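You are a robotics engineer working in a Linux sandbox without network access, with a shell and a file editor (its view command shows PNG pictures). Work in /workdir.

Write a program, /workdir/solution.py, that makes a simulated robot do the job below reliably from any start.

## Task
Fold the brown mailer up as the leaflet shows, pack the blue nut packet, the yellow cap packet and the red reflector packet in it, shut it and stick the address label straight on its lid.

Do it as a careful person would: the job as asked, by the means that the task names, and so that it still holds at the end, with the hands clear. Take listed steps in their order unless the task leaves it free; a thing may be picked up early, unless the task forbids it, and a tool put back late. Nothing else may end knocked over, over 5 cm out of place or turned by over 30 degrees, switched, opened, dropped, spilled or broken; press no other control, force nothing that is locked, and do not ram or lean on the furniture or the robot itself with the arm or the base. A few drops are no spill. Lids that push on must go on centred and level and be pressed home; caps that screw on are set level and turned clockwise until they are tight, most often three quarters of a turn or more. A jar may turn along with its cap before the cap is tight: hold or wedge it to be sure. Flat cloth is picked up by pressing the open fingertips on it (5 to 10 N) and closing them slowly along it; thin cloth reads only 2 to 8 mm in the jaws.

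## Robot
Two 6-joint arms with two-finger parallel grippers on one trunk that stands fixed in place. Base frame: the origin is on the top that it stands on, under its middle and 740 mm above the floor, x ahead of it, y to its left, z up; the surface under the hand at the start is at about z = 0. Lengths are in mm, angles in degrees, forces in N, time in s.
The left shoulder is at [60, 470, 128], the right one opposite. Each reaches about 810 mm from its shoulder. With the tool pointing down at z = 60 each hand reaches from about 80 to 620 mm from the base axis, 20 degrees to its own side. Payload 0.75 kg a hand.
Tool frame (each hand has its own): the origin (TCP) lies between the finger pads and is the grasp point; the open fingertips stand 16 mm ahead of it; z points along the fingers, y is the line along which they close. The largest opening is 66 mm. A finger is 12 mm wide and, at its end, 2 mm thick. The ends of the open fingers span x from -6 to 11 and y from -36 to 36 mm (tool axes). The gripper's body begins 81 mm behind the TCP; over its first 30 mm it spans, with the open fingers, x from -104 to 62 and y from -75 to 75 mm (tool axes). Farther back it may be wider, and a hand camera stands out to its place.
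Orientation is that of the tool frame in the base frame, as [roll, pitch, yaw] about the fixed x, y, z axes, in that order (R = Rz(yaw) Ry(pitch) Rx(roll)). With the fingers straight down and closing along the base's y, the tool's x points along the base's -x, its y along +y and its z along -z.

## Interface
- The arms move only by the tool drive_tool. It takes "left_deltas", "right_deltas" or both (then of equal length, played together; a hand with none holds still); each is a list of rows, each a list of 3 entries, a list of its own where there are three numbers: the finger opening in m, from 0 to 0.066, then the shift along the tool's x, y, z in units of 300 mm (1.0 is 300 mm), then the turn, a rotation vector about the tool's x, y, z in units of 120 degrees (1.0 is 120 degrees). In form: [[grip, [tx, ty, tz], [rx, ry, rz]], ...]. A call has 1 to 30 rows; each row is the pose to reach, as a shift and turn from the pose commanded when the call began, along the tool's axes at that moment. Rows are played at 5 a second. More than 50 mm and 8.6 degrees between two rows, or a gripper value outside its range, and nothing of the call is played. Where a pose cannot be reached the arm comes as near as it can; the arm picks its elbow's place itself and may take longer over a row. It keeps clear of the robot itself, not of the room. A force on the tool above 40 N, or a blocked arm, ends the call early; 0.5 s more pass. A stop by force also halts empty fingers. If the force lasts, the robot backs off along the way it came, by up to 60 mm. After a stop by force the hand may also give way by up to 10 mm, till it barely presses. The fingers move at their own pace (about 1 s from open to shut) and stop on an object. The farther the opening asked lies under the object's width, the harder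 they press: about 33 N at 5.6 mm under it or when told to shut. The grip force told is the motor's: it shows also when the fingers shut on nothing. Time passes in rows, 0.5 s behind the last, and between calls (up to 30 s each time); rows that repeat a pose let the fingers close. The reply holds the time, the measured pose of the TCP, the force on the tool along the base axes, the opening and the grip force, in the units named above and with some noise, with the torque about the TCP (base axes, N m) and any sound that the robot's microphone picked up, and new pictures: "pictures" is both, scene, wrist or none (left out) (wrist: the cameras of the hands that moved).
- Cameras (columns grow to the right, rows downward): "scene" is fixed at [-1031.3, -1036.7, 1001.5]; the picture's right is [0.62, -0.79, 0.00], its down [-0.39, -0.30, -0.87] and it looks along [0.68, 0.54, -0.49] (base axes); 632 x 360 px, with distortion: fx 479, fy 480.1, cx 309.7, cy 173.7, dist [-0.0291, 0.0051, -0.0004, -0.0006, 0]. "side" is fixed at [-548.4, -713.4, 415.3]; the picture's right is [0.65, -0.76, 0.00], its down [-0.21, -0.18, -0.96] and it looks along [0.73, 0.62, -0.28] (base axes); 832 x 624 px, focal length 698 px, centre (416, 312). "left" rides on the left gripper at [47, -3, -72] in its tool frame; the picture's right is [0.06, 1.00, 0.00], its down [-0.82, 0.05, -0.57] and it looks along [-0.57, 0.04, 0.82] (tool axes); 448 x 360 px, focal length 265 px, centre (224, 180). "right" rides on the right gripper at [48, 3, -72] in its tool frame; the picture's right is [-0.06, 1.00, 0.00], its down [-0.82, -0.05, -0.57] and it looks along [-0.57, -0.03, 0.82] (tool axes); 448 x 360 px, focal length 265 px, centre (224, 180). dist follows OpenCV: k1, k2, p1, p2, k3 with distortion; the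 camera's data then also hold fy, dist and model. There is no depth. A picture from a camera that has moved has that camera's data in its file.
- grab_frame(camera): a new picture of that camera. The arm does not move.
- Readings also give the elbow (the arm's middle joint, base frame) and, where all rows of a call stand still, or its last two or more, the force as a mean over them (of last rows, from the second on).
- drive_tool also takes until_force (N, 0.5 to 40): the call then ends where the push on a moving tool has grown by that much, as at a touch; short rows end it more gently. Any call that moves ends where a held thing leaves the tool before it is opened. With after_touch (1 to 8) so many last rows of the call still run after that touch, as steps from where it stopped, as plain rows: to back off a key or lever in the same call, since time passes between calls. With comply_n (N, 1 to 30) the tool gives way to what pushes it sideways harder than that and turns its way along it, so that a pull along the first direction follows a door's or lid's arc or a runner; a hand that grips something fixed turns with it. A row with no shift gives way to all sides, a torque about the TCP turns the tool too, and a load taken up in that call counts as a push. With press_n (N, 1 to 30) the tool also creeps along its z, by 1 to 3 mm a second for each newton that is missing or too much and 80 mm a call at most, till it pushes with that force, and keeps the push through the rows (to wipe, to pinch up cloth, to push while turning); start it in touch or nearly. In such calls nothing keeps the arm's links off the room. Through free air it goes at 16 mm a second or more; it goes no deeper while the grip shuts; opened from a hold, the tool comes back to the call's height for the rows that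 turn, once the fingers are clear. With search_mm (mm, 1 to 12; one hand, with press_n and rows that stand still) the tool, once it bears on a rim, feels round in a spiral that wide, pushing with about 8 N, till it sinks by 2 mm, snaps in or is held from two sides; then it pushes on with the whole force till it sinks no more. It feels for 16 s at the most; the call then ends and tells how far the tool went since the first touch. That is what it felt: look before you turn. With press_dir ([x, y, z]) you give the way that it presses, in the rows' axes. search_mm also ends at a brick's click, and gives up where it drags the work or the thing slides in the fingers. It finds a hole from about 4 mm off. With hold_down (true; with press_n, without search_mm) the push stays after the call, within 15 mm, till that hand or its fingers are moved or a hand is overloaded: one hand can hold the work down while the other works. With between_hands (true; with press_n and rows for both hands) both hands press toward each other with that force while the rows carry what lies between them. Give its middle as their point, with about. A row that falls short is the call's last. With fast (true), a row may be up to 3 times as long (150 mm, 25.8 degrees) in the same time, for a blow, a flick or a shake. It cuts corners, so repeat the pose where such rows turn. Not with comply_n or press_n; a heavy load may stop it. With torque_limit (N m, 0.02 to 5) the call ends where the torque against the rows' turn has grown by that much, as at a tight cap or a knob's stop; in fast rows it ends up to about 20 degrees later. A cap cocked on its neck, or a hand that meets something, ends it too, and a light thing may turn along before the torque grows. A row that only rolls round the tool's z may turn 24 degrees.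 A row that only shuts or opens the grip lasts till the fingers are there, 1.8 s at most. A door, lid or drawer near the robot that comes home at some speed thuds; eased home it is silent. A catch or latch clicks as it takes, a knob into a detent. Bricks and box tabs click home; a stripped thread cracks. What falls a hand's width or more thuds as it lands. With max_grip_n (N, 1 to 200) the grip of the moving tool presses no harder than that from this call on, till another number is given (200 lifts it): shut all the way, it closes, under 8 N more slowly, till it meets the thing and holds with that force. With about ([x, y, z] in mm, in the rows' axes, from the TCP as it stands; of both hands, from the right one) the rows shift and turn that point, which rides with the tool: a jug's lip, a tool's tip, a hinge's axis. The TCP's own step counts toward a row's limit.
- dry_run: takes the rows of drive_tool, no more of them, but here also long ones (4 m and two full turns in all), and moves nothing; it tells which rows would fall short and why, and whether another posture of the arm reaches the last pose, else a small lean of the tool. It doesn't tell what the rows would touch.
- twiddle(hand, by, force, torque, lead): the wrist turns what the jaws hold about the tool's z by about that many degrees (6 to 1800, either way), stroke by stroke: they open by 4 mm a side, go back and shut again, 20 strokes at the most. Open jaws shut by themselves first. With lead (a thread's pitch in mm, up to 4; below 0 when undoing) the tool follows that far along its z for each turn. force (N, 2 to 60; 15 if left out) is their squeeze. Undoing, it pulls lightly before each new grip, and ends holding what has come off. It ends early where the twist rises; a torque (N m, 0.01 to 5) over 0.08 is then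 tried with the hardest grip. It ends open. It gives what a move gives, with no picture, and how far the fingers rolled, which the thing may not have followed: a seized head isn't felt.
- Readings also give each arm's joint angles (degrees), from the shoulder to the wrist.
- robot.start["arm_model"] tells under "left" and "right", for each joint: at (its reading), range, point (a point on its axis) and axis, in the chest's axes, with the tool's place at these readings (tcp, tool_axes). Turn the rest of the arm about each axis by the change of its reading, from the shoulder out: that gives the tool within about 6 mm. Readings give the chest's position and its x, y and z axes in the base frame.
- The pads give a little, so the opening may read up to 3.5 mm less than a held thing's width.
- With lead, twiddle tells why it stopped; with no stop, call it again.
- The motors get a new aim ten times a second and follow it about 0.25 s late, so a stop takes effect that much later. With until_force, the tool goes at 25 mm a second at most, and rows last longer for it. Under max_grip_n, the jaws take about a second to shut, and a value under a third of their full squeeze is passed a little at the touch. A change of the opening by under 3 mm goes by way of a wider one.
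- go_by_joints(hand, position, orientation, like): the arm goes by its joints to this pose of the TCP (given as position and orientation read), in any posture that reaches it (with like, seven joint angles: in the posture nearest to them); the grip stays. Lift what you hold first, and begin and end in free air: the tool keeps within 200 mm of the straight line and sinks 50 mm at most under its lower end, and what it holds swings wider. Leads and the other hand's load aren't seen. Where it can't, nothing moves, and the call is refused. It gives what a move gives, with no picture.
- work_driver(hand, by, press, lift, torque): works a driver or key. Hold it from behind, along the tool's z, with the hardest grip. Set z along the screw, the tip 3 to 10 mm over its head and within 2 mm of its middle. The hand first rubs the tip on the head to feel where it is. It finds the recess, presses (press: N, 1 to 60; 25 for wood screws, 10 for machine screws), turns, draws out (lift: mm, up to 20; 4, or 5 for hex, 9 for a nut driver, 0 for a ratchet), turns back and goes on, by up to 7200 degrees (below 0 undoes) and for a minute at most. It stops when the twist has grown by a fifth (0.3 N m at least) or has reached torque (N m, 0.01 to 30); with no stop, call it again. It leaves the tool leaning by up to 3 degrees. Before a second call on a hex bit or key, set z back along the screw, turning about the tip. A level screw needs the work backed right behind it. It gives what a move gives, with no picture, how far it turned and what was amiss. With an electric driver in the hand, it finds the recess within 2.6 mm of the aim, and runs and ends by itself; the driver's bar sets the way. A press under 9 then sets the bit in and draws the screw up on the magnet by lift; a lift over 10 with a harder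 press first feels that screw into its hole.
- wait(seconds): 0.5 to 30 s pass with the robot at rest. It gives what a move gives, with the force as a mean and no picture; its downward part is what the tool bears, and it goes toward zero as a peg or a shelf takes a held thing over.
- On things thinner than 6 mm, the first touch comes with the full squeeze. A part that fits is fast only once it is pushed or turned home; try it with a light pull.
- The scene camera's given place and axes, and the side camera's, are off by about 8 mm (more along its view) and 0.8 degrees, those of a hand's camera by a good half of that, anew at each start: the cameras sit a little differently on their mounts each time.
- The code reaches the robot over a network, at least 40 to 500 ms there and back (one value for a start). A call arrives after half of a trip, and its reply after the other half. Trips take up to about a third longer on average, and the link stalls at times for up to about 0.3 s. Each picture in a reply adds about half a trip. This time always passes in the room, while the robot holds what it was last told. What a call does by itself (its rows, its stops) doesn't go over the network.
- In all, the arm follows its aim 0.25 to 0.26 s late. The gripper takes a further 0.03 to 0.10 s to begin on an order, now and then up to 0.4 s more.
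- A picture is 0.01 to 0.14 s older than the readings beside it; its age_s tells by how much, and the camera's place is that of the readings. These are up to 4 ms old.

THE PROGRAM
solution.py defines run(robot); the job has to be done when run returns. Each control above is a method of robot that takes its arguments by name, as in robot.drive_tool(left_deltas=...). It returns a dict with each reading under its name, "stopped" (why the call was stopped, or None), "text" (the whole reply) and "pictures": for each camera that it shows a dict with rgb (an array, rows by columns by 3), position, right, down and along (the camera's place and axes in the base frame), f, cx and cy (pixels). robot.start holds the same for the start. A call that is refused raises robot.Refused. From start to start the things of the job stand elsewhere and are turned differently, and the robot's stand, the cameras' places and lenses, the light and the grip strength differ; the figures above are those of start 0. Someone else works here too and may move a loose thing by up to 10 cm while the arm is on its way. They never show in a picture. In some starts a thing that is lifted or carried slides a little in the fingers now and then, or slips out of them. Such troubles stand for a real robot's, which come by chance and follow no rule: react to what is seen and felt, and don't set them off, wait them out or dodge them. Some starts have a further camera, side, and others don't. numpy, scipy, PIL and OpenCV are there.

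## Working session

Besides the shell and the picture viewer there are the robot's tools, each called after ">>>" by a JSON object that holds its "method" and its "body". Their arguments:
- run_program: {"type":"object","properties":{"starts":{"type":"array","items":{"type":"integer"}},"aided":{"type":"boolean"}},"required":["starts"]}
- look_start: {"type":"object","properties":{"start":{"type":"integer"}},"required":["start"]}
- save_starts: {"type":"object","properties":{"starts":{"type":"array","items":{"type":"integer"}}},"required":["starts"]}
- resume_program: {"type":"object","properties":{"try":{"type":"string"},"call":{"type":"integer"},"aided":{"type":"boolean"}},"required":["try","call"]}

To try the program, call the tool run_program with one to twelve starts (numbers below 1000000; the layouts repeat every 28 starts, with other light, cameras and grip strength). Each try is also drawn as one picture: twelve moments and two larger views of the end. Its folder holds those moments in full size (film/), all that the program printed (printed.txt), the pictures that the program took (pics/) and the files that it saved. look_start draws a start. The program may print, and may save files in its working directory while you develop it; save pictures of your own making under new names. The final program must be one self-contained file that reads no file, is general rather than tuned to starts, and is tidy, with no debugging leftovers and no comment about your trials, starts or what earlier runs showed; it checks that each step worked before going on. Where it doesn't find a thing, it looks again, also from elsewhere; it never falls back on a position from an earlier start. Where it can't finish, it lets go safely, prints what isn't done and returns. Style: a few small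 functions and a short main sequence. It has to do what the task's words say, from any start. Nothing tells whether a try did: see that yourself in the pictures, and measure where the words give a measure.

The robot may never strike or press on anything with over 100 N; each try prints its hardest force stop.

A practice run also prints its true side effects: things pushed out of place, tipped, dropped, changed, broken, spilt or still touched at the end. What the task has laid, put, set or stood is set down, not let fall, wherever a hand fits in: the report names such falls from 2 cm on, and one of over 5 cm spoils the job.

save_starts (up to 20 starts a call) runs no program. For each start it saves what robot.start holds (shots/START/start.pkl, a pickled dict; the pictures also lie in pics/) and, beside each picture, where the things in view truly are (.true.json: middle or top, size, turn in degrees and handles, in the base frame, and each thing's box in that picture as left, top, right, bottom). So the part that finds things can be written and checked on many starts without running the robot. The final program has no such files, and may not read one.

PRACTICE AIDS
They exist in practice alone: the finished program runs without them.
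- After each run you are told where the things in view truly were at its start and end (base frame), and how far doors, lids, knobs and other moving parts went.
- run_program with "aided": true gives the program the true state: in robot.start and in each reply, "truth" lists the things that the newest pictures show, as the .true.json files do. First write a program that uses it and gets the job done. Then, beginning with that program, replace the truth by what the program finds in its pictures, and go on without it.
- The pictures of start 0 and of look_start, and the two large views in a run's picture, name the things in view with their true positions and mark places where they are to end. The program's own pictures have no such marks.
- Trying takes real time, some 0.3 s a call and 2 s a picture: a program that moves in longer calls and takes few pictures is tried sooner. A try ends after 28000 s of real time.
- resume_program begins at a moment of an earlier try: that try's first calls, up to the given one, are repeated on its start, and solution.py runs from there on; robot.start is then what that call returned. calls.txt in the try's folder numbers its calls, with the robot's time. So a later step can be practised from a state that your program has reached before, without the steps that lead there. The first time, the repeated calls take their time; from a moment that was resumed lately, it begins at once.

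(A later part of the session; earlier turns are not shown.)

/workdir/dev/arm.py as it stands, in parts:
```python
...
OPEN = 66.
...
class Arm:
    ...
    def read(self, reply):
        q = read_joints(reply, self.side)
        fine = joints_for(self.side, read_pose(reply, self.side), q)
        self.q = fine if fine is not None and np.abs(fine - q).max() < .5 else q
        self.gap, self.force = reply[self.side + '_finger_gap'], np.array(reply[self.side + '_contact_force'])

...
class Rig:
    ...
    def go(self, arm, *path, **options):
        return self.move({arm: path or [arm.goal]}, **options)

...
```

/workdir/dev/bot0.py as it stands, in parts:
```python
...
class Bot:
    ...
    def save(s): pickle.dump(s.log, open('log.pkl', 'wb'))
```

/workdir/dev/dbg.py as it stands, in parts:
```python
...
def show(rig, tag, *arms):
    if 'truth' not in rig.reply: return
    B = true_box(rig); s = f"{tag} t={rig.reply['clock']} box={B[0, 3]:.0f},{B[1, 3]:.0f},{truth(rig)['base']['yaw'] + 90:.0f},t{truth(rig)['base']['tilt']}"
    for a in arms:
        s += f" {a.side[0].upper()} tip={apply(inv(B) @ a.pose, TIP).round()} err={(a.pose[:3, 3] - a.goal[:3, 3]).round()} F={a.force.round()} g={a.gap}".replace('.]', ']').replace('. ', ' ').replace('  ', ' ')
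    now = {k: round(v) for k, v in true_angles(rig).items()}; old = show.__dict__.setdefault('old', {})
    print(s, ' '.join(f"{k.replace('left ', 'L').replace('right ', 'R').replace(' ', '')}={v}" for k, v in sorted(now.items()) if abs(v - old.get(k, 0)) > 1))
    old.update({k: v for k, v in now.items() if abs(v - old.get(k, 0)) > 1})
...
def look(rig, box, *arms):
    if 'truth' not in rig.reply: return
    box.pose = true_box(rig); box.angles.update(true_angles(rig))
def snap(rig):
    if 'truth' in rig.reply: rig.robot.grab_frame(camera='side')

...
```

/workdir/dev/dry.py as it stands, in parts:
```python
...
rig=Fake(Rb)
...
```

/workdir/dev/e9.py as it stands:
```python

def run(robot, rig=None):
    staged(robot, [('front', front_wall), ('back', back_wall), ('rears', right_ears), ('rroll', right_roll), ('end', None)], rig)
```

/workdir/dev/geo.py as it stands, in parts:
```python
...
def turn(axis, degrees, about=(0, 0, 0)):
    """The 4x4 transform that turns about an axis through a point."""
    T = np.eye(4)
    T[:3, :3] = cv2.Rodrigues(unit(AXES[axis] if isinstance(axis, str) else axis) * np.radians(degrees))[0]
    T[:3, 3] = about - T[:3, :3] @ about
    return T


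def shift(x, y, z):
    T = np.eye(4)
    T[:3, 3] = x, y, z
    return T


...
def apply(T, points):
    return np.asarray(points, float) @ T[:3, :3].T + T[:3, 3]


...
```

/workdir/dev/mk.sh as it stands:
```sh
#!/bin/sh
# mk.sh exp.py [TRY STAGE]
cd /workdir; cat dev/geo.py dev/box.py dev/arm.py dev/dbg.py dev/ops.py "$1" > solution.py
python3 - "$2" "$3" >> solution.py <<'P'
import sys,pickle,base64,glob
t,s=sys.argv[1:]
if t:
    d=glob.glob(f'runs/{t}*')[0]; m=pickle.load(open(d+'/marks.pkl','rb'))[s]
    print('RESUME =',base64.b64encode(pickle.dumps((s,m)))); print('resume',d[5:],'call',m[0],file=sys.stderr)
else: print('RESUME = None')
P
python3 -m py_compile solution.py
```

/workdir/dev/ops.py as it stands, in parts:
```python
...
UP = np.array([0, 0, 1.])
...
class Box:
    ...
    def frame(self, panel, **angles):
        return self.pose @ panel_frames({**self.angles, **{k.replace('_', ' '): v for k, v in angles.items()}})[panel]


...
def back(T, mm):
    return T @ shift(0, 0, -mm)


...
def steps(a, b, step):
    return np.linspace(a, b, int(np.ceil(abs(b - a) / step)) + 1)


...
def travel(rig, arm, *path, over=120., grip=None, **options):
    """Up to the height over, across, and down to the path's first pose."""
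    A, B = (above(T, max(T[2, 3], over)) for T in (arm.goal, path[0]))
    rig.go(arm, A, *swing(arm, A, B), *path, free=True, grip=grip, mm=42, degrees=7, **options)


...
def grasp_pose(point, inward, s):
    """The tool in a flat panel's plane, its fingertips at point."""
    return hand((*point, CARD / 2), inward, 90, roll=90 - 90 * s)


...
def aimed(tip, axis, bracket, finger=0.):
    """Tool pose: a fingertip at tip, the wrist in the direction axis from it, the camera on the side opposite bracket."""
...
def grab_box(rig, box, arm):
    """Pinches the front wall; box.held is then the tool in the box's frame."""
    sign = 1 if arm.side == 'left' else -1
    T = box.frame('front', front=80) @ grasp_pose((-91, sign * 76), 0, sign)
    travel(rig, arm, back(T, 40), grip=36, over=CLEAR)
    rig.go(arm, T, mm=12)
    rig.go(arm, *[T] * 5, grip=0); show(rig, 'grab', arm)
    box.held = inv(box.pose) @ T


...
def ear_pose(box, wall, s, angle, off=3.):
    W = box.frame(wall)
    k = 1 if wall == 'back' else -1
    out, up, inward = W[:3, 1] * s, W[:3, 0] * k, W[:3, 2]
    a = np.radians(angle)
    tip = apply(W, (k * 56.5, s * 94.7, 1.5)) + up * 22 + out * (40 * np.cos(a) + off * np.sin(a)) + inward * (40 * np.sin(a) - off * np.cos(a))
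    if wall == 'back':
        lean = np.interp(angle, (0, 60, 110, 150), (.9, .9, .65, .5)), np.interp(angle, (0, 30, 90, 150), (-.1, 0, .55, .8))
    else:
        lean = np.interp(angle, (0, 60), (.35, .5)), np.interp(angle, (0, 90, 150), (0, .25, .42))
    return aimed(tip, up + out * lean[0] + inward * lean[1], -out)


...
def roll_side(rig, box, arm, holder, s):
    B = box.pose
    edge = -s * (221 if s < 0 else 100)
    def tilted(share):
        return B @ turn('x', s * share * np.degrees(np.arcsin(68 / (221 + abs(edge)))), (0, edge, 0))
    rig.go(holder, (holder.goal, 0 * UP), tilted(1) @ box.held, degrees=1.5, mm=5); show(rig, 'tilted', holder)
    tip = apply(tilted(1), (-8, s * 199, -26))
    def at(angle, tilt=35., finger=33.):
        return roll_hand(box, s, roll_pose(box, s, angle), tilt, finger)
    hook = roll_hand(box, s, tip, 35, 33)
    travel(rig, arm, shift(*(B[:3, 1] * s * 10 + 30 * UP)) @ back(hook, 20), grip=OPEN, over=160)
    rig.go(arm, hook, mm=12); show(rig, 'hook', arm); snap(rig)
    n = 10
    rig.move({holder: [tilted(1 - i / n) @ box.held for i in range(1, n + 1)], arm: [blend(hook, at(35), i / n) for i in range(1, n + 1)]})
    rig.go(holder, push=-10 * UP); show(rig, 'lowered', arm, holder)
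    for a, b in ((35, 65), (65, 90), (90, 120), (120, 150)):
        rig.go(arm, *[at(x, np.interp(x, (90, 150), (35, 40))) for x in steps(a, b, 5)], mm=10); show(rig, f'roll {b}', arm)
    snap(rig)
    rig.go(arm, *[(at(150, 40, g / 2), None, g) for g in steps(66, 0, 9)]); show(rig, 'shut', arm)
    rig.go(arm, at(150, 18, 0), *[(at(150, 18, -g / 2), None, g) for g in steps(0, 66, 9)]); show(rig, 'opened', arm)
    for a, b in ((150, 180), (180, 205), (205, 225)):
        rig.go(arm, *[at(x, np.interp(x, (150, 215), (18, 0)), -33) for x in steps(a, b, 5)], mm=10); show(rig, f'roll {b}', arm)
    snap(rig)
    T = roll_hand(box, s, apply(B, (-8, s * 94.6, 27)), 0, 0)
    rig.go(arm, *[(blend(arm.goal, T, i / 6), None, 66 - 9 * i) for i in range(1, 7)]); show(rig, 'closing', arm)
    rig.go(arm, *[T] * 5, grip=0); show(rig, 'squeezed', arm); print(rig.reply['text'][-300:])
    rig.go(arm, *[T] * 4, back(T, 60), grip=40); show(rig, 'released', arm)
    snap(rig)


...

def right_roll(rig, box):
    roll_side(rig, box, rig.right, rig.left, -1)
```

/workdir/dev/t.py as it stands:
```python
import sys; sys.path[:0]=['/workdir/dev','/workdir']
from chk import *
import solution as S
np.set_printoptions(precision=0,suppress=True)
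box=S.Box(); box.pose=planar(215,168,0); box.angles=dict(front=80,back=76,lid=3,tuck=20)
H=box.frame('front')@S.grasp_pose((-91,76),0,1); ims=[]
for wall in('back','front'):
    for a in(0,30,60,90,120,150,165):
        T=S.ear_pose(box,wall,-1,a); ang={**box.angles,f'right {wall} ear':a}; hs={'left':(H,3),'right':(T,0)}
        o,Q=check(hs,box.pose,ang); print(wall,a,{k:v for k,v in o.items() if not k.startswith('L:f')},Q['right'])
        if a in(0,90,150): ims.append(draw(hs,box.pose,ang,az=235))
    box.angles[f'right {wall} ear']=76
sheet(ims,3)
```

View /workdir/pics/m.png

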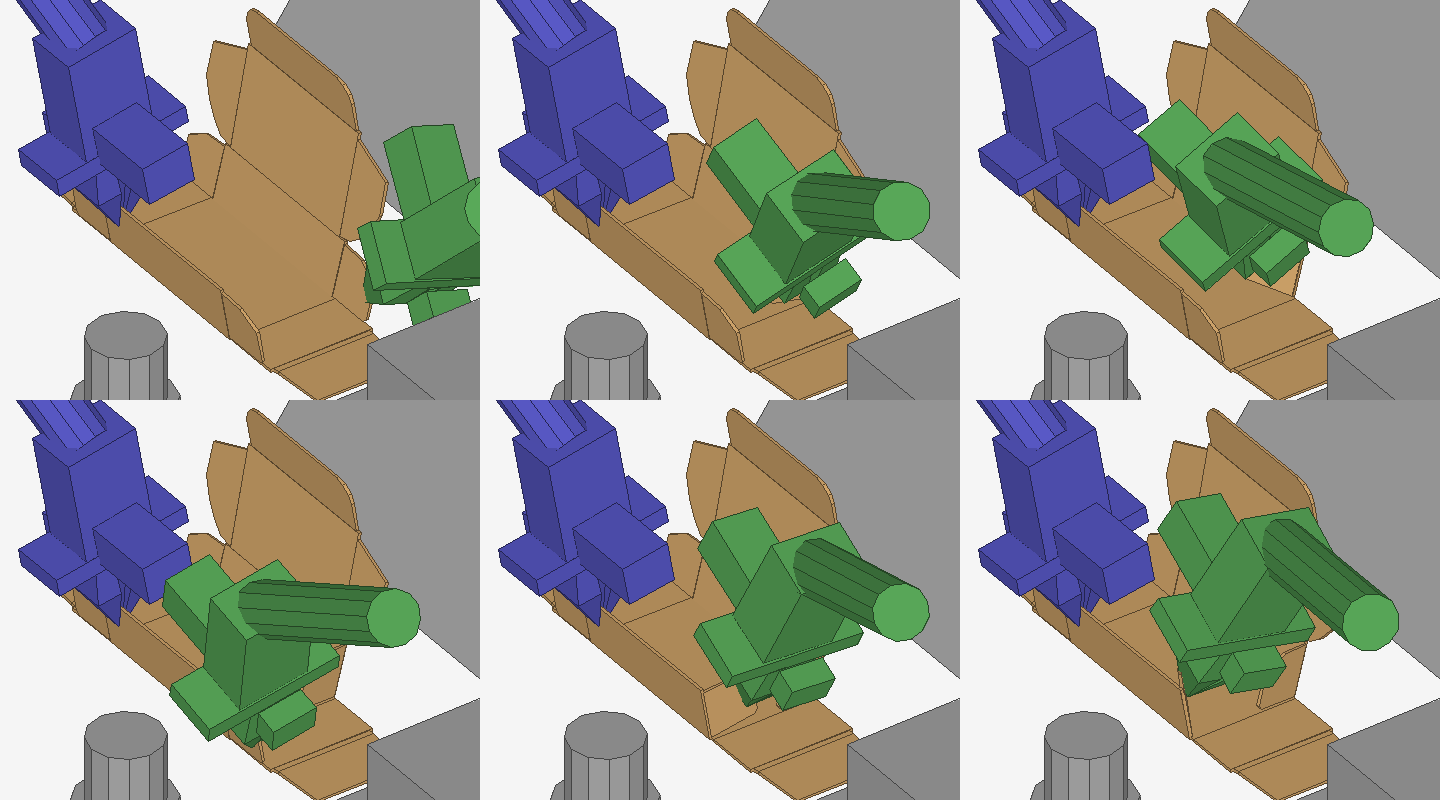

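```bash
cd /workdir && python3 - <<'P'
s=open('dev/ops.py').read()
s=s.replace("grasp_pose((-91, sign * 76), 0, sign)","grasp_pose((-91, sign * 84), 0, sign)")
s=s.replace("    return aimed(tip, up + out * lean[0] + inward * lean[1], -out)","    return aimed(tip, up + out * lean[0] + inward * lean[1], -out - inward * (.25 if wall == 'back' else 0))")
open('dev/ops.py','w').write(s)
s=open('dev/t.py').read()
s=s.replace("(-91,76)","(-91,84)").replace("front=80,back=76","front=80,back=78")
open('dev/t.py','w').write(s)
P
sh dev/mk.sh dev/e9.py && python3 dev/t.py | head -7 && python3 dev/dry.py | tail -18
```

```text
back 0 {'R:motor/feeder': 12, 'R:f+/right back ear': -5, 'R:f-/right back ear': 0} [ 53.  31.  94.  59.  42. -54.]
back 30 {'R:bracket/right wing': 12, 'R:f+/right back ear': -3, 'R:f-/right back ear': 1} [ 57.  28.  99.  59.  35. -54.]
back 60 {'R:f+/right back ear': -2, 'R:f-/right back ear': -1} [ 65.  25. 102.  45.  19. -46.]
back 90 {'R:rail/right wing': 6, 'R:f+/right back ear': -1, 'R:f-/right back ear': -1} [ 74.  27.  95. -12.  21.   4.]
back 120 {'R:f+/right back ear': -1, 'R:f-/right back ear': -1} [ 77.  33.  85. -24.  33.  12.]
back 150 {'R:rail/front': 12, 'R:rail/right wing': 11, 'R:f+/right back ear': -1, 'R:f-/right back ear': -1, 'LR:bracket/bracket': 17} [ 78.  39.  74. -29.  43.  13.]
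back 165 {'R:rail/front': 8, 'R:rail/lid': 6, 'R:rail/right front ear': 9, 'R:rail/right wing': 4, 'R:f+/right back ear': 1, 'R:f-/right back ear': -1} [ 77.  40.  71. -28.  44.  11.]
fold_ear:599<right_ears:657 {'LR:bracket/bracket': 20}
fold_ear:599<right_ears:657 {'LR:bracket/bracket': 18}
fold_ear:600<right_ears:657 {'LR:bracket/bracket': 18, 'rq': '[ 67  25  72 -29  17 -38]..[ 78  40 101  36  44  13]'}
fold_ear:601<right_ears:657 {'R:cam/feeder': 13}
fold_ear:597<right_ears:657 {'R:rail/block': 9}
fold_ear:599<right_ears:657 {'LR:bracket/bracket': 19}
fold_ear:599<right_ears:657 {'LR:bracket/bracket': 20}
fold_ear:599<right_ears:657 {'LR:bracket/bracket': 13}
roll_side:631<right_roll:661 {'R:f+/feeder': 5, 'R:rail/feeder': 7}
roll_side:633<right_roll:661 {'R:rail/feeder': 8, 'R:f+/feeder': 6}
roll_side:639<right_roll:661 {'LR:bracket/rail': 22}
roll_side:641<right_roll:661 {'LR:bracket/rail': 17, 'LR:bracket/f-': 19}
roll_side:641<right_roll:661 {'LR:bracket/rail': 15, 'LR:bracket/f-': 19}
roll_side:641<right_roll:661 {'LR:bracket/rail': 13, 'LR:bracket/f-': 19}
roll_side:645<right_roll:661 {'LR:bracket/rail': 13}

roll_side:646<right_roll:661 {'LR:bracket/rail': 13, 'LR:bracket/f-': 19}
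calls 85 sim s 182.3
```

>>> {"method": "run_program", "body": {"starts": [0], "aided": true}}

```text
start 0: the program ran to its end; ended at 229 s after 96 calls; force stops 0; side effects: spares box front is still touched; picture: runs/028_start0/film.png
truly, at the start (base frame, mm): brown mailer middle [102.0, 191.0, 2.0], turned -83.0 degrees; blue nut packet middle [17.0, -185.0, 20.0], turned 3.0 degrees; brown mailer inside top [106.0, 192.0, 3.0], turned -83.0 degrees; yellow cap packet middle [28.0, -265.0, 20.0], turned 7.0 degrees; red reflector packet middle [120.0, -217.0, 20.0], turned -83.0 degrees; address label middle [217.0, -209.0, 87.0], turned -85.0 degrees; brown mailer right lid wing middle [284.0, 103.0, 2.0], turned to 0.0 degrees (shut 90.0, open 0.0); brown mailer right back ear middle [200.0, 82.0, 2.0], turned to 0.0 degrees (shut 90.0, open 0.0); brown mailer right inner wall middle [124.0, -1.0, 2.0], turned to 0.0 degrees (shut 90.0, open 0.0); label feeder middle [260.0, -206.0, 49.0], turned -85.0 degrees; brown mailer right wall top middle [120.0, 31.0, 2.0], turned to 0.0 degrees (shut 90.0, open 0.0); brown mailer right outer wall middle [116.0, 64.0, 2.0], turned to -0.0 degrees (shut 90.0, open 0.0); brown mailer lid middle [271.0, 211.0, 2.0], turned to -0.0 degrees (shut 90.0, open 0.0); mailer leaflet middle [520.0, 153.0, 133.0], turned -94.0 degrees; brown mailer back wall middle [187.0, 201.0, 2.0], turned to -0.0 degrees (shut 90.0, open 0.0); brown mailer tuck flap middle [351.0, 220.0, 2.0], turned to -0.0 degrees (shut 90.0, open 0.0)
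truly, at the end (base frame, mm): brown mailer middle [221.0, 173.0, 2.0], turned -88.0 degrees; blue nut packet middle [17.0, -185.0, 20.0], turned 3.0 degrees; brown mailer inside top [225.0, 173.0, 3.0], turned -88.0 degrees; yellow cap packet middle [28.0, -265.0, 20.0], turned 7.0 degrees; red reflector packet middle [120.0, -217.0, 20.0], turned -83.0 degrees; address label middle [217.0, -209.0, 87.0], turned -85.0 degrees; brown mailer left front ear middle [154.0, 291.0, 29.0], turned to -1.6 degrees (shut 90.0, open 0.0); brown mailer right front ear middle [187.0, 75.0, 34.0], turned to 84.3 degrees (shut 90.0, open 0.0); brown mailer right back ear middle [270.0, 76.0, 37.0], turned to 81.0 degrees (shut 90.0, open 0.0); brown mailer front wall middle [159.0, 171.0, 30.0], turned to 79.3 degrees (shut 90.0, open 0.0); brown mailer left outer wall middle [216.0, 301.0, 2.0], turned to 0.8 degrees (shut 90.0, open 0.0); brown mailer right outer wall middle [225.0, 45.0, 2.0], turned to 0.6 degrees (shut 90.0, open 0.0); brown mailer right wall top middle [226.0, 13.0, 2.0], turned to -0.2 degrees (shut 90.0, open 0.0); brown mailer right lid wing middle [326.0, 68.0, 107.0], turned to 0.5 degrees (shut 90.0, open 0.0); brown mailer right inner wall middle [227.0, -20.0, 2.0], turned to -0.3 degrees (shut 90.0, open 0.0); brown mailer left inner wall middle [214.0, 366.0, 4.0], turned to 1.3 degrees (shut 90.0, open 0.0)
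truly, parts that move: brown mailer right lid wing turns from 90 (shut) to 0 (open) degrees: 0 at the start, 0 to 0.6 on the way, 0.5 at the end; brown mailer right back ear turns from 90 (shut) to 0 (open) degrees: 0 at the start, -5.5 to 155 on the way, 81 at the end; brown mailer right inner wall turns from 90 (shut) to 0 (open) degrees: 0 at the start, -2.2 to 4.9 on the way, -0.3 at the end; brown mailer right wall top turns from 90 (shut) to 0 (open) degrees: 0 at the start, -2.8 to 3.3 on the way, -0.2 at the end; brown mailer right outer wall turns from 90 (shut) to 0 (open) degrees: -0 at the start, -8.9 to 0.6 on the way, 0.6 at the end; brown mailer lid turns from 90 (shut) to 0 (open) degrees: -0 at the start, -0.1 to 15.4 on the way, 1.9 at the end; brown mailer back wall turns from 90 (shut) to 0 (open) degrees: -0 at the start, -0 to 113 on the way, 65.6 at the end; brown mailer tuck flap turns from 90 (shut) to 0 (open) degrees: -0 at the start, -0 to 47.6 on the way, 20.1 at the end
ackear=130
back ear 160 t=160.8 box=216,168,0,t0 R tip=[ 43 -59 27] err=[-1 0 -0] F=[-1 -5 0] g=0.0 back=66 Rbackear=155
released t=165.2 box=216,168,0,t0 R tip=[ 30 -152  65] err=[ 2 -0 -5] F=[ 2 3 -1] g=0.0 Rbackear=81
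front ear 45 t=172.8 box=219,171,2,t0 R tip=[ -45 -126  28] err=[-3 1 -0] F=[-2 -6 0] g=0.0 
front ear 90 t=175.5 box=219,171,2,t0 R tip=[ -26 -102  29] err=[ 2 -3 -2] F=[-2 -4 -1] g=0.0 
front ear 130 t=178.0 box=219,171,2,t0 R tip=[-30 -75 28] err=[ 4 -2 -1] F=[-2 -5 -0] g=0.0 
front ear 160 t=180.1 box=219,171,2,t0 R tip=[-46 -62 25] err=[ 4 -2 -1] F=[-1 -5 -0] g=0.0 
released t=184.4 box=219,171,2,t0 R tip=[ -37 -145  70] err=[-1 -2 -3] F=[ 0 4 -2] g=0.0 
== rroll 75
tilted t=187.3 box=219,176,2,t9 L tip=[-63 86 56] err=[-1 -1 -0] F=[ 0 -3 0] g=1.9 front=75 Linner=2 Louter=2 Ltop=2
hook t=194.7 box=219,177,2,t10 R tip=[ -9 -177  59] err=[-0 0 1] F=[-1 -3 1] g=66.0 Rinner=-2 Router=-8 Rtop=-3
lowered t=199.6 box=221,172,2,t0 R tip=[ -11 -157  76] err=[-1 -1 -1] F=[-2 -4 0] g=66.0 L tip=[-64 82 37] err=[-0 -2 1] F=[ 1 -2 10] g=1.9 front=80 Rfrontear=84 Rinner=0 Router=1 Rtop=0
roll 65 t=201.9 box=221,173,2,t0 R tip=[ -11 -118 111] err=[-1 -0 -0] F=[-2 -4 -1] g=66.0 
roll 90 t=204.0 box=221,173,2,t0 R tip=[-10 -77 122] err=[ 1 -1 -1] F=[-3 -4 -0] g=66.0 
roll 120 t=206.3 box=221,173,2,t0 R tip=[ -9 -56 121] err=[ 1 -1 0] F=[-2 -4 -0] g=66.0 
roll 150 t=208.5 box=221,173,2,t0 R tip=[ -9 -40 108] err=[ 1 -0 -0] F=[-2 -3 1] g=66.0 
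shut t=211.8 box=221,173,2,t0 R tip=[ -9 -65 82] err=[ 1 0 -5] F=[ 2 5 -1] g=0.0 
opened t=215.3 box=221,173,2,t0 R tip=[ -9 -97 72] err=[ 1 -1 -5] F=[2 6 1] g=65.5 
roll 180 t=217.5 box=221,173,2,t0 R tip=[-10 -90 62] err=[ 0 -1 -1] F=[-2 -5 -1] g=65.5 
roll 205 t=219.6 box=221,173,2,t0 R tip=[-10 -91 47] err=[ 0 -1 -1] F=[-2 -8 0] g=65.5 
roll 225 t=221.5 box=221,173,2,t0 R tip=[-10 -99 31] err=[-0 -0 -7] F=[ 2 8 -1] g=65.5 
closing t=224.1 box=221,173,2,t0 R tip=[ -9 -98 23] err=[ 1 -1 -4] F=[-0 -1 2] g=11.5 
squeezed t=226.2 box=221,173,2,t0 R tip=[ -9 -97 23] err=[ 1 -1 -4] F=[ 0 -2 1] g=1.9 Rfrontear=88
ight_gripper_force: 32.7
right_joint angles: [73.9, 50.2, 0.0, 46.7, 1.3, 83.3, -105.1]
right_elbow: [134.1, -212.0, 274.2]
right joints allow a turn about the tool's z of: [280.0, -70.0]
chest position: [-0.1, 0.2, 127.9]
chest axes: [[1.0, 0.0, 0.0001], [0.0, 1.0, 0.0001], [-0.0001, -0.0001, 1.0]]
released t=228.8 box=221,173,2,t0 R tip=[-10 -98 78] err=[-0 -1 -9] F=[-1 -4 -1] g=39.8 Rfrontear=84
== end 96
```

```bash
cd /workdir && cut -c1-200 runs/028_start0/printed.txt | head -36; ls runs/028_start0/pics runs/028_start0/film
```

```text
== front 0
stopped in row 7 (left hand): the held thing left the tool; the commanded pose is now the measured one
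front prised t=28.5 box=103,192,6,t0 front=18
pinch t=37.6 box=108,192,6,t0 L tip=[-91 45 23] err=[ 1 -0 -2] F=[-1 1 2] g=2.4 front=32
carried t=40.1 box=77,200,17,t1 L tip=[-89 45 27] err=[ 3 -0 -0] F=[ 3 3 -0] g=2.4 front=38
up t=44.6 box=74,193,16,t0 L tip=[-34 45 35] err=[ 4 -2 2] F=[ 3 1 10] g=2.4 front=124
up135 t=46.2 box=73,193,16,t0 L tip=[-27 45 29] err=[ 4 -2 1] F=[ 3 -2 9] g=2.4 front=135
up140 t=47.5 box=73,193,16,t0 L tip=[-25 45 27] err=[ 4 -2 1] F=[ 1 -2 15] g=2.4 front=140 Lfrontear=-4
up144 t=48.8 box=73,193,16,t0 L tip=[-24 45 25] err=[ 4 -2 1] F=[-1 2 20] g=2.4 front=143 Lfrontear=-11
released t=54.8 box=71,194,15,t0 L tip=[-73 45 78] err=[-0 -2 -0] F=[-0 -0 -2] g=25.2 front=79 Lfrontear=-2
== back 24
tuck prised t=94.8 box=65,193,15,t0 R tip=[ -0 -172  3] err=[-0 0 0] F=[-1 2 19] g=0.0 tuck=21
pinch t=103.8 box=66,193,15,t0 L tip=[240 18 23] err=[-2 -3 -1] F=[-0 -1 2] g=2.2 lid=2 tuck=45
lift 110 t=113.0 box=65,192,15,t1 L tip=[-39 21 172] err=[ 2 1 -0] F=[ 4 2 -2] g=1.9 back=113 lid=7 Rinner=4 Router=-7 Rtop=2 tuck=12
lift 130 t=115.0 box=64,193,15,t1 L tip=[-90 19 129] err=[ 3 -0 -1] F=[ 5 3 -1] g=1.9 Router=-5 tuck=9
lift 138 t=116.5 box=63,192,16,t1 L tip=[-102  20 109] err=[ 5 -1 1] F=[ 6 4 -0] g=1.9 lid=11 Rbackear=-2 Rinner=1 Router=-2
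lift 144 t=118.0 box=62,192,16,t0 L tip=[-111  19  92] err=[ 6 -2 1] F=[6 3 1] g=1.9 lid=15 Rbackear=-6 Rtop=0 tuck=7
released t=123.9 box=62,192,16,t0 L tip=[ 79 18 231] err=[-0 -1 0] F=[ 0 0 -2] g=24.7 back=75 lid=2 Rbackear=-1 Router=0 tuck=20
== rears 53
grab t=139.8 box=63,193,16,t0 L tip=[-63 82 36] err=[ 1 -1 0] F=[1 1 6] g=1.9 
slid t=145.9 box=214,167,0,t1 L tip=[-63 82 37] err=[-1 -3 2] F=[-2 -2 14] g=1.9 
back ear 45 t=153.6 box=214,167,-1,t1 R tip=[ 44 -126  25] err=[ 4 -1 -5] F=[ 4 3 -2] g=0.0 back=79 front=81 Rbackear=37
back ear 90 t=156.3 box=214,167,0,t0 R tip=[ 23 -97 33] err=[-1 0 -1] F=[-1 -4 -1] g=0.0 back=76 Rbackear=97
back ear 130 t=158.8 box=215,168,0,t0 R tip=[ 29 -72 31] err=[-2 0 -1] F=[-1 -5 1] g=0.0 back=69 Rbackear=130
back ear 160 t=160.8 box=216,168,0,t0 R tip=[ 43 -59 27] err=[-1 0 -0] F=[-1 -5 0] g=0.0 back=66 Rbackear=155
released t=165.2 box=216,168,0,t0 R tip=[ 30 -152  65] err=[ 2 -0 -5] F=[ 2 3 -1] g=0.0 Rbackear=81
front ear 45 t=172.8 box=219,171,2,t0 R tip=[ -45 -126  28] err=[-3 1 -0] F=[-2 -6 0] g=0.0 
front ear 90 t=175.5 box=219,171,2,t0 R tip=[ -26 -102  29] err=[ 2 -3 -2] F=[-2 -4 -1] g=0.0 
front ear 130 t=178.0 box=219,171,2,t0 R tip=[-30 -75 28] err=[ 4 -2 -1] F=[-2 -5 -0] g=0.0 
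front ear 160 t=180.1 box=219,171,2,t0 R tip=[-46 -62 25] err=[ 4 -2 -1] F=[-1 -5 -0] g=0.0 
released t=184.4 box=219,171,2,t0 R tip=[ -37 -145  70] err=[-1 -2 -3] F=[ 0 4 -2] g=0.0 
== rroll 75
tilted t=187.3 box=219,176,2,t9 L tip=[-63 86 56] err=[-1 -1 -0] F=[ 0 -3 0] g=1.9 front=75 Linner=2 Louter=2 Ltop=2
hook t=194.7 box=219,177,2,t10 R tip=[ -9 -177  59] err=[-0 0 1] F=[-1 -3 1] g=66.0 Rinner=-2 Router=-8 Rtop=-3
lowered t=199.6 box=221,172,2,t0 R tip=[ -11 -157  76] err=[-1 -1 -1] F=[-2 -4 0] g=66.0 L tip=[-64 82 37] err=[-0 -2 1] F=[ 1 -2 10] g=1.9 front=80 Rfrontear=84 Rinner=0 Router=1 Rtop=0
roll 65 t=201.9 box=221,173,2,t0 R tip=[ -11 -118 111] err=[-1 -0 -0] F=[-2 -4 -1] g=66.0 
runs/028_start0/film:
00_0s.png
01_19s.png
02_33s.png
03_53s.png
04_72s.png
05_88s.png
06_111s.png
07_127s.png
08_154s.png
09_183s.png
10_204s.png
11_229s.png

runs/028_start0/pics:
000_left.json
000_left.png
000_right.json
000_right.png
000_scene.json
000_scene.png
000_side.json
000_side.png
104_side.json
104_side.png
112_side.json
112_side.png
119_side.json
119_side.png
124_side.json
124_side.png
```

View /workdir/runs/028_start0/film.png

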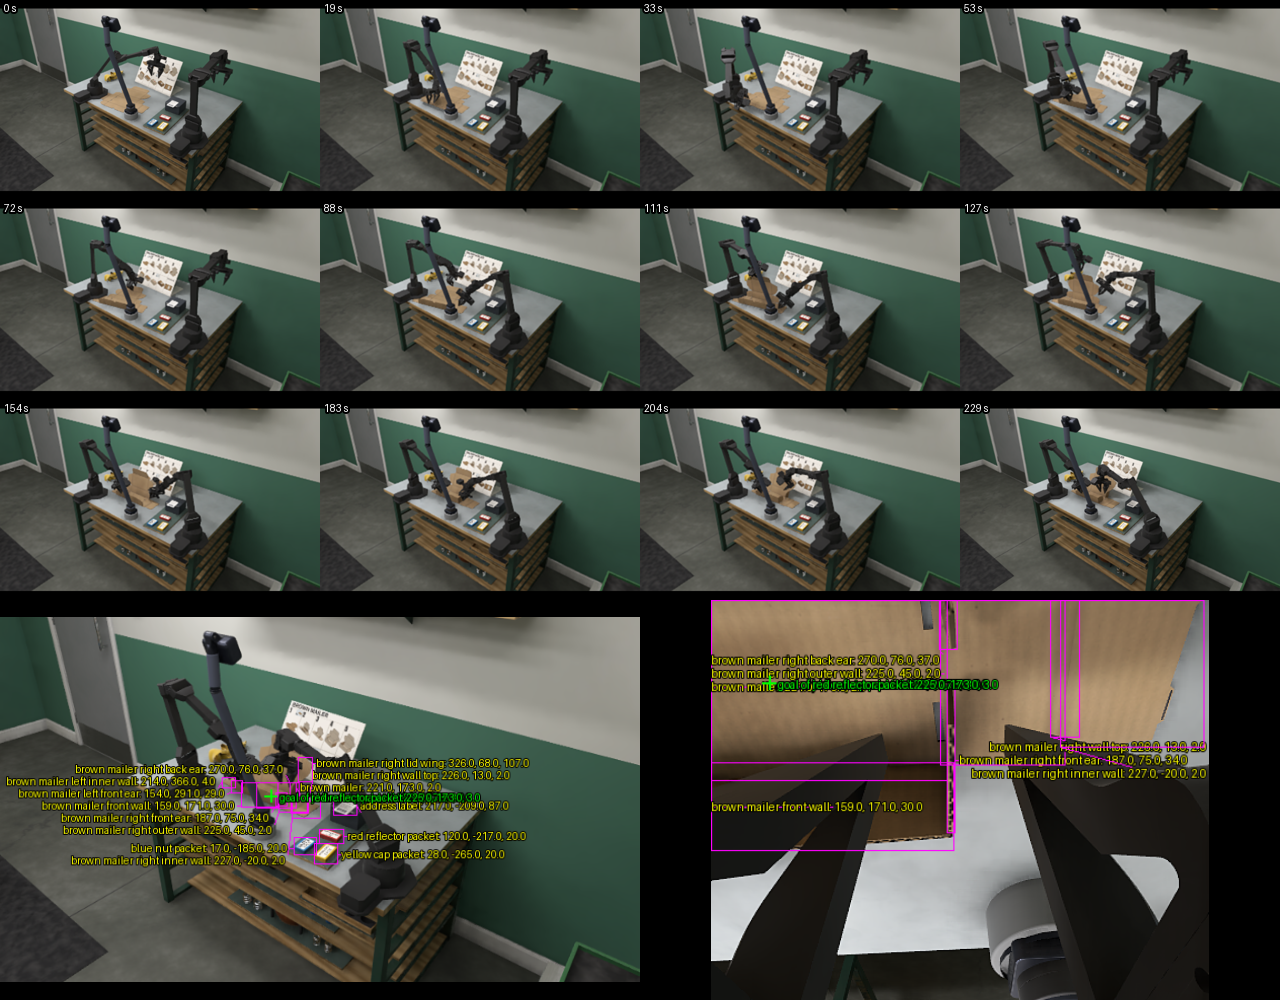

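```bash
cd /workdir
cat dev/mont.py; python3 -c "
from PIL import Image
im=Image.open('runs/028_start0/pics/104_side.png').crop((220,170,560,430)).resize((1020,780),Image.LANCZOS); im.save('pics/m.png')"
```

```text
import sys,glob
from PIL import Image, ImageDraw
def mont(files,out,cols=3,scale=1.0,rot=False):
    ims=[Image.open(f).convert('RGB') for f in files]
    if rot: ims=[m.rotate(180) for m in ims]
    w=int(max(m.width for m in ims)*scale);h=int(max(m.height for m in ims)*scale)
    W=Image.new('RGB',(w*cols,h*((len(ims)+cols-1)//cols)))
    for i,(m,f) in enumerate(zip(ims,files)):
        m=m.resize((int(m.width*scale),int(m.height*scale)),Image.LANCZOS)
        ImageDraw.Draw(m).text((3,3),f.split('/')[-1][:-4],fill=(255,255,0))
        W.paste(m,((i%cols)*w,(i//cols)*h))
    W.save(out)
if __name__=='__main__':
    a=sys.argv[1:]
    mont(a[3:],'/workdir/pics/m.png',int(a[0]),float(a[1]),a[2]=='r')
```

View /workdir/pics/m.png

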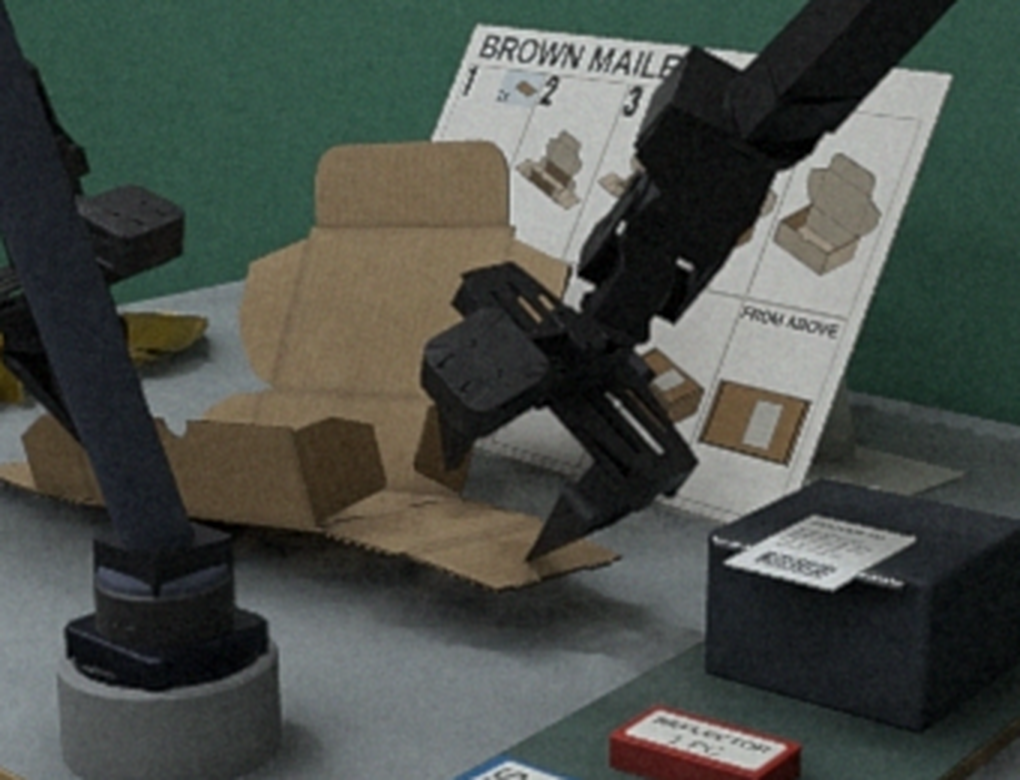

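```bash
cd /workdir && python3 - <<'P'
s=open('dev/ops.py').read()
s=s.replace("""    rig.go(holder, (holder.goal, 0 * UP), tilted(1) @ box.held, degrees=1.5, mm=5); show(rig, 'tilted', holder)""","""    aside = shift(*(B[:3, 1] * -s * 34))
    rig.go(holder, (holder.goal, 0 * UP), aside @ tilted(1) @ box.held, degrees=1.5, mm=6); show(rig, 'tilted', holder)""")
s=s.replace("""    travel(rig, arm, shift(*(B[:3, 1] * s * 10 + 30 * UP)) @ back(hook, 20), grip=OPEN, over=160)
    rig.go(arm, hook, mm=12); show(rig, 'hook', arm); snap(rig)""","""    travel(rig, arm, hook, grip=OPEN, over=160)
    rig.go(holder, tilted(1) @ box.held, mm=8); show(rig, 'hook', arm); snap(rig)""")
s=s.replace("print(rig.reply['text'][-300:])","print([l for l in rig.reply['text'].split('\\n') if 'sound' in l or 'click' in l])")
open('dev/ops.py','w').write(s)
P
sh dev/mk.sh dev/e9.py 028 rroll; sed -n 70,80p runs/028_start0/calls.txt | cut -c1-150
```

```text
70 172.8 s drive_tool
71 175.5 s drive_tool
72 178.0 s drive_tool
73 180.1 s drive_tool
74 183.2 s drive_tool
75 184.4 s drive_tool
76 187.3 s drive_tool
77 192.8 s drive_tool
78 194.7 s drive_tool
79 195.1 s grab_frame
80 198.2 s drive_toolresume 028_start0 call 75
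```

>>> {"method": "resume_program", "body": {"try": "028_start0", "call": 75, "aided": true}}

```text
start 0: the program ran to its end; ended at 230 s after 21 calls; force stops 0; side effects: spares box front is still touched; picture: runs/029_start0/film.png
truly, at the start (base frame, mm): brown mailer middle [102.0, 191.0, 2.0], turned -83.0 degrees; blue nut packet middle [17.0, -185.0, 20.0], turned 3.0 degrees; brown mailer inside top [106.0, 192.0, 3.0], turned -83.0 degrees; yellow cap packet middle [28.0, -265.0, 20.0], turned 7.0 degrees; red reflector packet middle [120.0, -217.0, 20.0], turned -83.0 degrees; address label middle [217.0, -209.0, 87.0], turned -85.0 degrees; brown mailer right lid wing middle [284.0, 103.0, 2.0], turned to 0.0 degrees (shut 90.0, open 0.0); brown mailer right back ear middle [200.0, 82.0, 2.0], turned to 0.0 degrees (shut 90.0, open 0.0); brown mailer right inner wall middle [124.0, -1.0, 2.0], turned to 0.0 degrees (shut 90.0, open 0.0); label feeder middle [260.0, -206.0, 49.0], turned -85.0 degrees; brown mailer right wall top middle [120.0, 31.0, 2.0], turned to 0.0 degrees (shut 90.0, open 0.0); brown mailer right outer wall middle [116.0, 64.0, 2.0], turned to -0.0 degrees (shut 90.0, open 0.0); brown mailer lid middle [271.0, 211.0, 2.0], turned to -0.0 degrees (shut 90.0, open 0.0); mailer leaflet middle [520.0, 153.0, 133.0], turned -94.0 degrees; brown mailer back wall middle [187.0, 201.0, 2.0], turned to -0.0 degrees (shut 90.0, open 0.0); brown mailer tuck flap middle [351.0, 220.0, 2.0], turned to -0.0 degrees (shut 90.0, open 0.0)
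truly, at the end (base frame, mm): brown mailer middle [218.0, 171.0, 2.0], turned -89.0 degrees; blue nut packet middle [17.0, -185.0, 20.0], turned 3.0 degrees; brown mailer inside top [222.0, 171.0, 3.0], turned -89.0 degrees; yellow cap packet middle [28.0, -265.0, 20.0], turned 7.0 degrees; red reflector packet middle [120.0, -217.0, 20.0], turned -83.0 degrees; address label middle [217.0, -209.0, 87.0], turned -85.0 degrees; brown mailer right inner wall middle [219.0, 58.0, 73.0], turned to 59.4 degrees (shut 90.0, open 0.0); brown mailer left front ear middle [154.0, 290.0, 29.0], turned to -1.6 degrees (shut 90.0, open 0.0); brown mailer right wall top middle [219.0, 36.0, 52.0], turned to 29.8 degrees (shut 90.0, open 0.0); brown mailer right front ear middle [182.0, 73.0, 34.0], turned to 84.3 degrees (shut 90.0, open 0.0); brown mailer right outer wall middle [219.0, 54.0, 25.0], turned to 52.4 degrees (shut 90.0, open 0.0); brown mailer front wall middle [156.0, 170.0, 30.0], turned to 79.3 degrees (shut 90.0, open 0.0); brown mailer left outer wall middle [216.0, 299.0, 2.0], turned to 0.8 degrees (shut 90.0, open 0.0); brown mailer right lid wing middle [322.0, 63.0, 106.0], turned to 0.5 degrees (shut 90.0, open 0.0); brown mailer left inner wall middle [216.0, 364.0, 4.0], turned to 1.3 degrees (shut 90.0, open 0.0); brown mailer back wall middle [287.0, 171.0, 28.0], turned to 64.9 degrees (shut 90.0, open 0.0)
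truly, parts that move: brown mailer right lid wing turns from 90 (shut) to 0 (open) degrees: 0 at the start, 0 to 0.6 on the way, 0.5 at the end; brown mailer right back ear turns from 90 (shut) to 0 (open) degrees: 0 at the start, -5.5 to 155 on the way, 81.1 at the end; brown mailer right inner wall turns from 90 (shut) to 0 (open) degrees: 0 at the start, 0 to 109.4 on the way, 59.4 at the end; brown mailer right wall top turns from 90 (shut) to 0 (open) degrees: 0 at the start, -1 to 60.4 on the way, 29.8 at the end; brown mailer right outer wall turns from 90 (shut) to 0 (open) degrees: -0 at the start, -8.9 to 93.2 on the way, 52.4 at the end; brown mailer lid turns from 90 (shut) to 0 (open) degrees: -0 at the start, -0.1 to 15.4 on the way, 2 at the end; brown mailer back wall turns from 90 (shut) to 0 (open) degrees: -0 at the start, -0 to 113 on the way, 64.9 at the end; brown mailer tuck flap turns from 90 (shut) to 0 (open) degrees: -0 at the start, -0 to 47.6 on the way, 20.1 at the end
== rroll 75
tilted t=187.7 box=218,210,1,t10 L tip=[-64 86 57] err=[-1 0 1] F=[ 1 -3 -1] g=1.9 front=75 Lfrontear=-2 Linner=2 Louter=2 Ltop=2 Rbackear=81
hook t=195.1 box=220,177,2,t10 R tip=[ -9 -177  57] err=[ 0 -0 -1] F=[-0 -0 1] g=66.0 
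lowered t=200.0 box=221,173,2,t0 R tip=[ -10 -160  75] err=[-0 -2 -2] F=[-1 -4 -1] g=66.0 L tip=[-64 81 37] err=[-1 -2 1] F=[ 2 -2 10] g=1.9 front=80 Rfrontear=84 Rinner=7 Router=28 Rtop=8
roll 65 t=202.5 box=221,173,2,t0 R tip=[ -10 -119 110] err=[ 0 -1 -1] F=[-2 -4 0] g=66.0 Router=57
roll 90 t=204.6 box=221,173,2,t0 R tip=[-10 -77 122] err=[ 0 -1 -1] F=[-1 -5 -0] g=66.0 Rbackear=86 Rfrontear=88 Router=82
roll 120 t=207.1 box=221,174,3,t0 R tip=[-10 -56 122] err=[1 0 1] F=[-1 -5 -0] g=66.0 lid=2 Rbackear=96 Rfrontear=104 Rinner=9 Router=93 Rtop=10
roll 150 t=209.3 box=221,174,3,t0 R tip=[-10 -40 113] err=[1 1 4] F=[-1 -4 3] g=66.0 Rbackear=100 Rfrontear=108 Rinner=13 Rtop=32
shut t=212.6 box=221,174,3,t0 R tip=[-10 -64 90] err=[1 2 3] F=[2 4 2] g=0.0 back=66 Rbackear=98 Rfrontear=99 Rtop=39
opened t=216.1 box=221,174,3,t0 R tip=[-11 -96 78] err=[1 1 0] F=[3 6 1] g=66.0 Rfrontear=93 Rinner=11 Router=91 Rtop=43
roll 180 t=218.3 box=221,174,3,t0 R tip=[-11 -89 67] err=[1 0 5] F=[-2 -6 3] g=65.8 Rbackear=103 Rfrontear=98 Rinner=15 Rtop=60
roll 205 t=220.4 box=221,174,3,t0 R tip=[-11 -90 54] err=[1 2 5] F=[-1 -5 4] g=65.8 Rfrontear=103 Rinner=58 Rtop=46
roll 225 t=222.3 box=221,174,3,t0 R tip=[-11 -94 48] err=[ 1 5 10] F=[3 7 7] g=66.0 Rbackear=97 Rfrontear=99 Rinner=82 Rtop=38
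closing t=224.9 box=218,170,1,t0 R tip=[ -9 -85 45] err=[-4 8 18] F=[-2 -0 18] g=30.0 Rbackear=89 Rfrontear=89 Rinner=105 Router=89 Rtop=26
squeezed t=226.8 box=218,171,1,t0 R tip=[ -9 -86 45] err=[-4 8 18] F=[-2 0 17] g=29.3 Rinner=109 Rtop=21
[]
released t=229.1 box=218,170,1,t0 R tip=[ -7 -94 86] err=[-2 -1 -1] F=[-2 -6 -0] g=40.3 Rbackear=81 Rfrontear=84 Rinner=60 Router=54 Rtop=30
== end 96
```

```bash
cd /workdir && ls runs/029_start0/pics runs/029_start0/film; python3 -c "
from PIL import Image
import glob
fs=sorted(glob.glob('runs/029_start0/pics/*_side.png'))[-3:]
W=Image.new('RGB',(1500,500))
for i,f in enumerate(fs): W.paste(Image.open(f).crop((290,240,440,390)).resize((500,500),Image.LANCZOS),(i*500,0))
W.save('pics/m.png')"
```

```text
runs/029_start0/film:
00_0s.png
01_19s.png
02_33s.png
03_53s.png
04_72s.png
05_88s.png
06_111s.png
07_127s.png
08_154s.png
09_183s.png
10_205s.png
11_230s.png

runs/029_start0/pics:
105_side.json
105_side.png
113_side.json
113_side.png
120_side.json
120_side.png
125_side.json
125_side.png
```

View /workdir/pics/m.png

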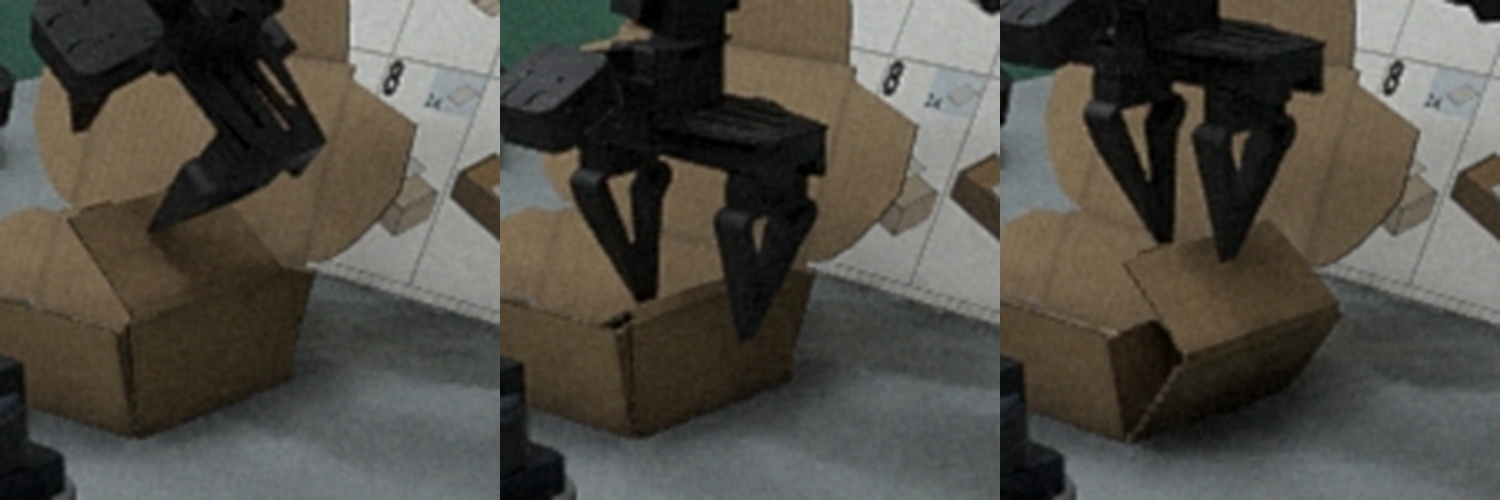

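```bash
cd /workdir
python3 - <<'P'
s=open('dev/ops.py').read()
s=s.replace("""def right_roll(rig, box):
""","""def push_lid(rig, box, arm, s):
    def at(a, off=2.):
        W = box.frame('lid', back=a)
        return aimed(apply(W, (150, s * 100, -off)), W[:3, 1] * s + .5 * UP - .3 * W[:3, 2], UP)
    travel(rig, arm, back(at(60, 10), 60), grip=0, over=150)
    rig.go(arm, at(60, 10), *[at(a) for a in steps(60, 95, 5)], mm=12); show(rig, 'lid pushed', arm)
    rig.go(arm, at(70, 5), at(60, 10), back(at(60, 10), 60), mm=12)
    look(rig, box); show(rig, 'lid free', arm)


def right_roll(rig, box):
    push_lid(rig, box, rig.right, -1)
""")
s=s.replace("""    rig.go(holder, push=-10 * UP); show(rig, 'lowered', arm, holder)""","""    rig.go(holder, (holder.goal, -10 * UP), B @ turn('y', 11, (-56.5, 0, 1.5)) @ box.held, degrees=3); show(rig, 'lowered', arm, holder)""")
open('dev/ops.py','w').write(s)
P
sh dev/mk.sh dev/e9.py; python3 dev/dry.py | tail -14; sh dev/mk.sh dev/e9.py 028 rroll
```

```text
roll_side:632<right_roll:673 {'R:rail/feeder': 7, 'R:f+/feeder': 5}
roll_side:634<right_roll:673 {'R:rail/feeder': 8, 'R:f+/feeder': 6}
roll_side:637<right_roll:673 {'LR:bracket/f-': 17}
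roll_side:637<right_roll:673 {'LR:bracket/f-': 5}
roll_side:637<right_roll:673 {'LR:bracket/f-': -4}
roll_side:640<right_roll:673 {'LR:bracket/rail': 12}
roll_side:642<right_roll:673 {'LR:bracket/rail': 4, 'LR:bracket/f-': 9}
roll_side:642<right_roll:673 {'LR:bracket/rail': -7, 'LR:bracket/f-': 6}
roll_side:642<right_roll:673 {'LR:bracket/rail': -8, 'LR:bracket/f-': 6}
roll_side:645<right_roll:673 {'LR:bracket/rail': -5, 'LR:bracket/f-': 14}
roll_side:646<right_roll:673 {'LR:bracket/rail': -1}
[]
roll_side:647<right_roll:673 {'LR:bracket/rail': -6, 'LR:bracket/f-': 17}
calls 88 sim s 195.0resume 028_start0 call 75
```

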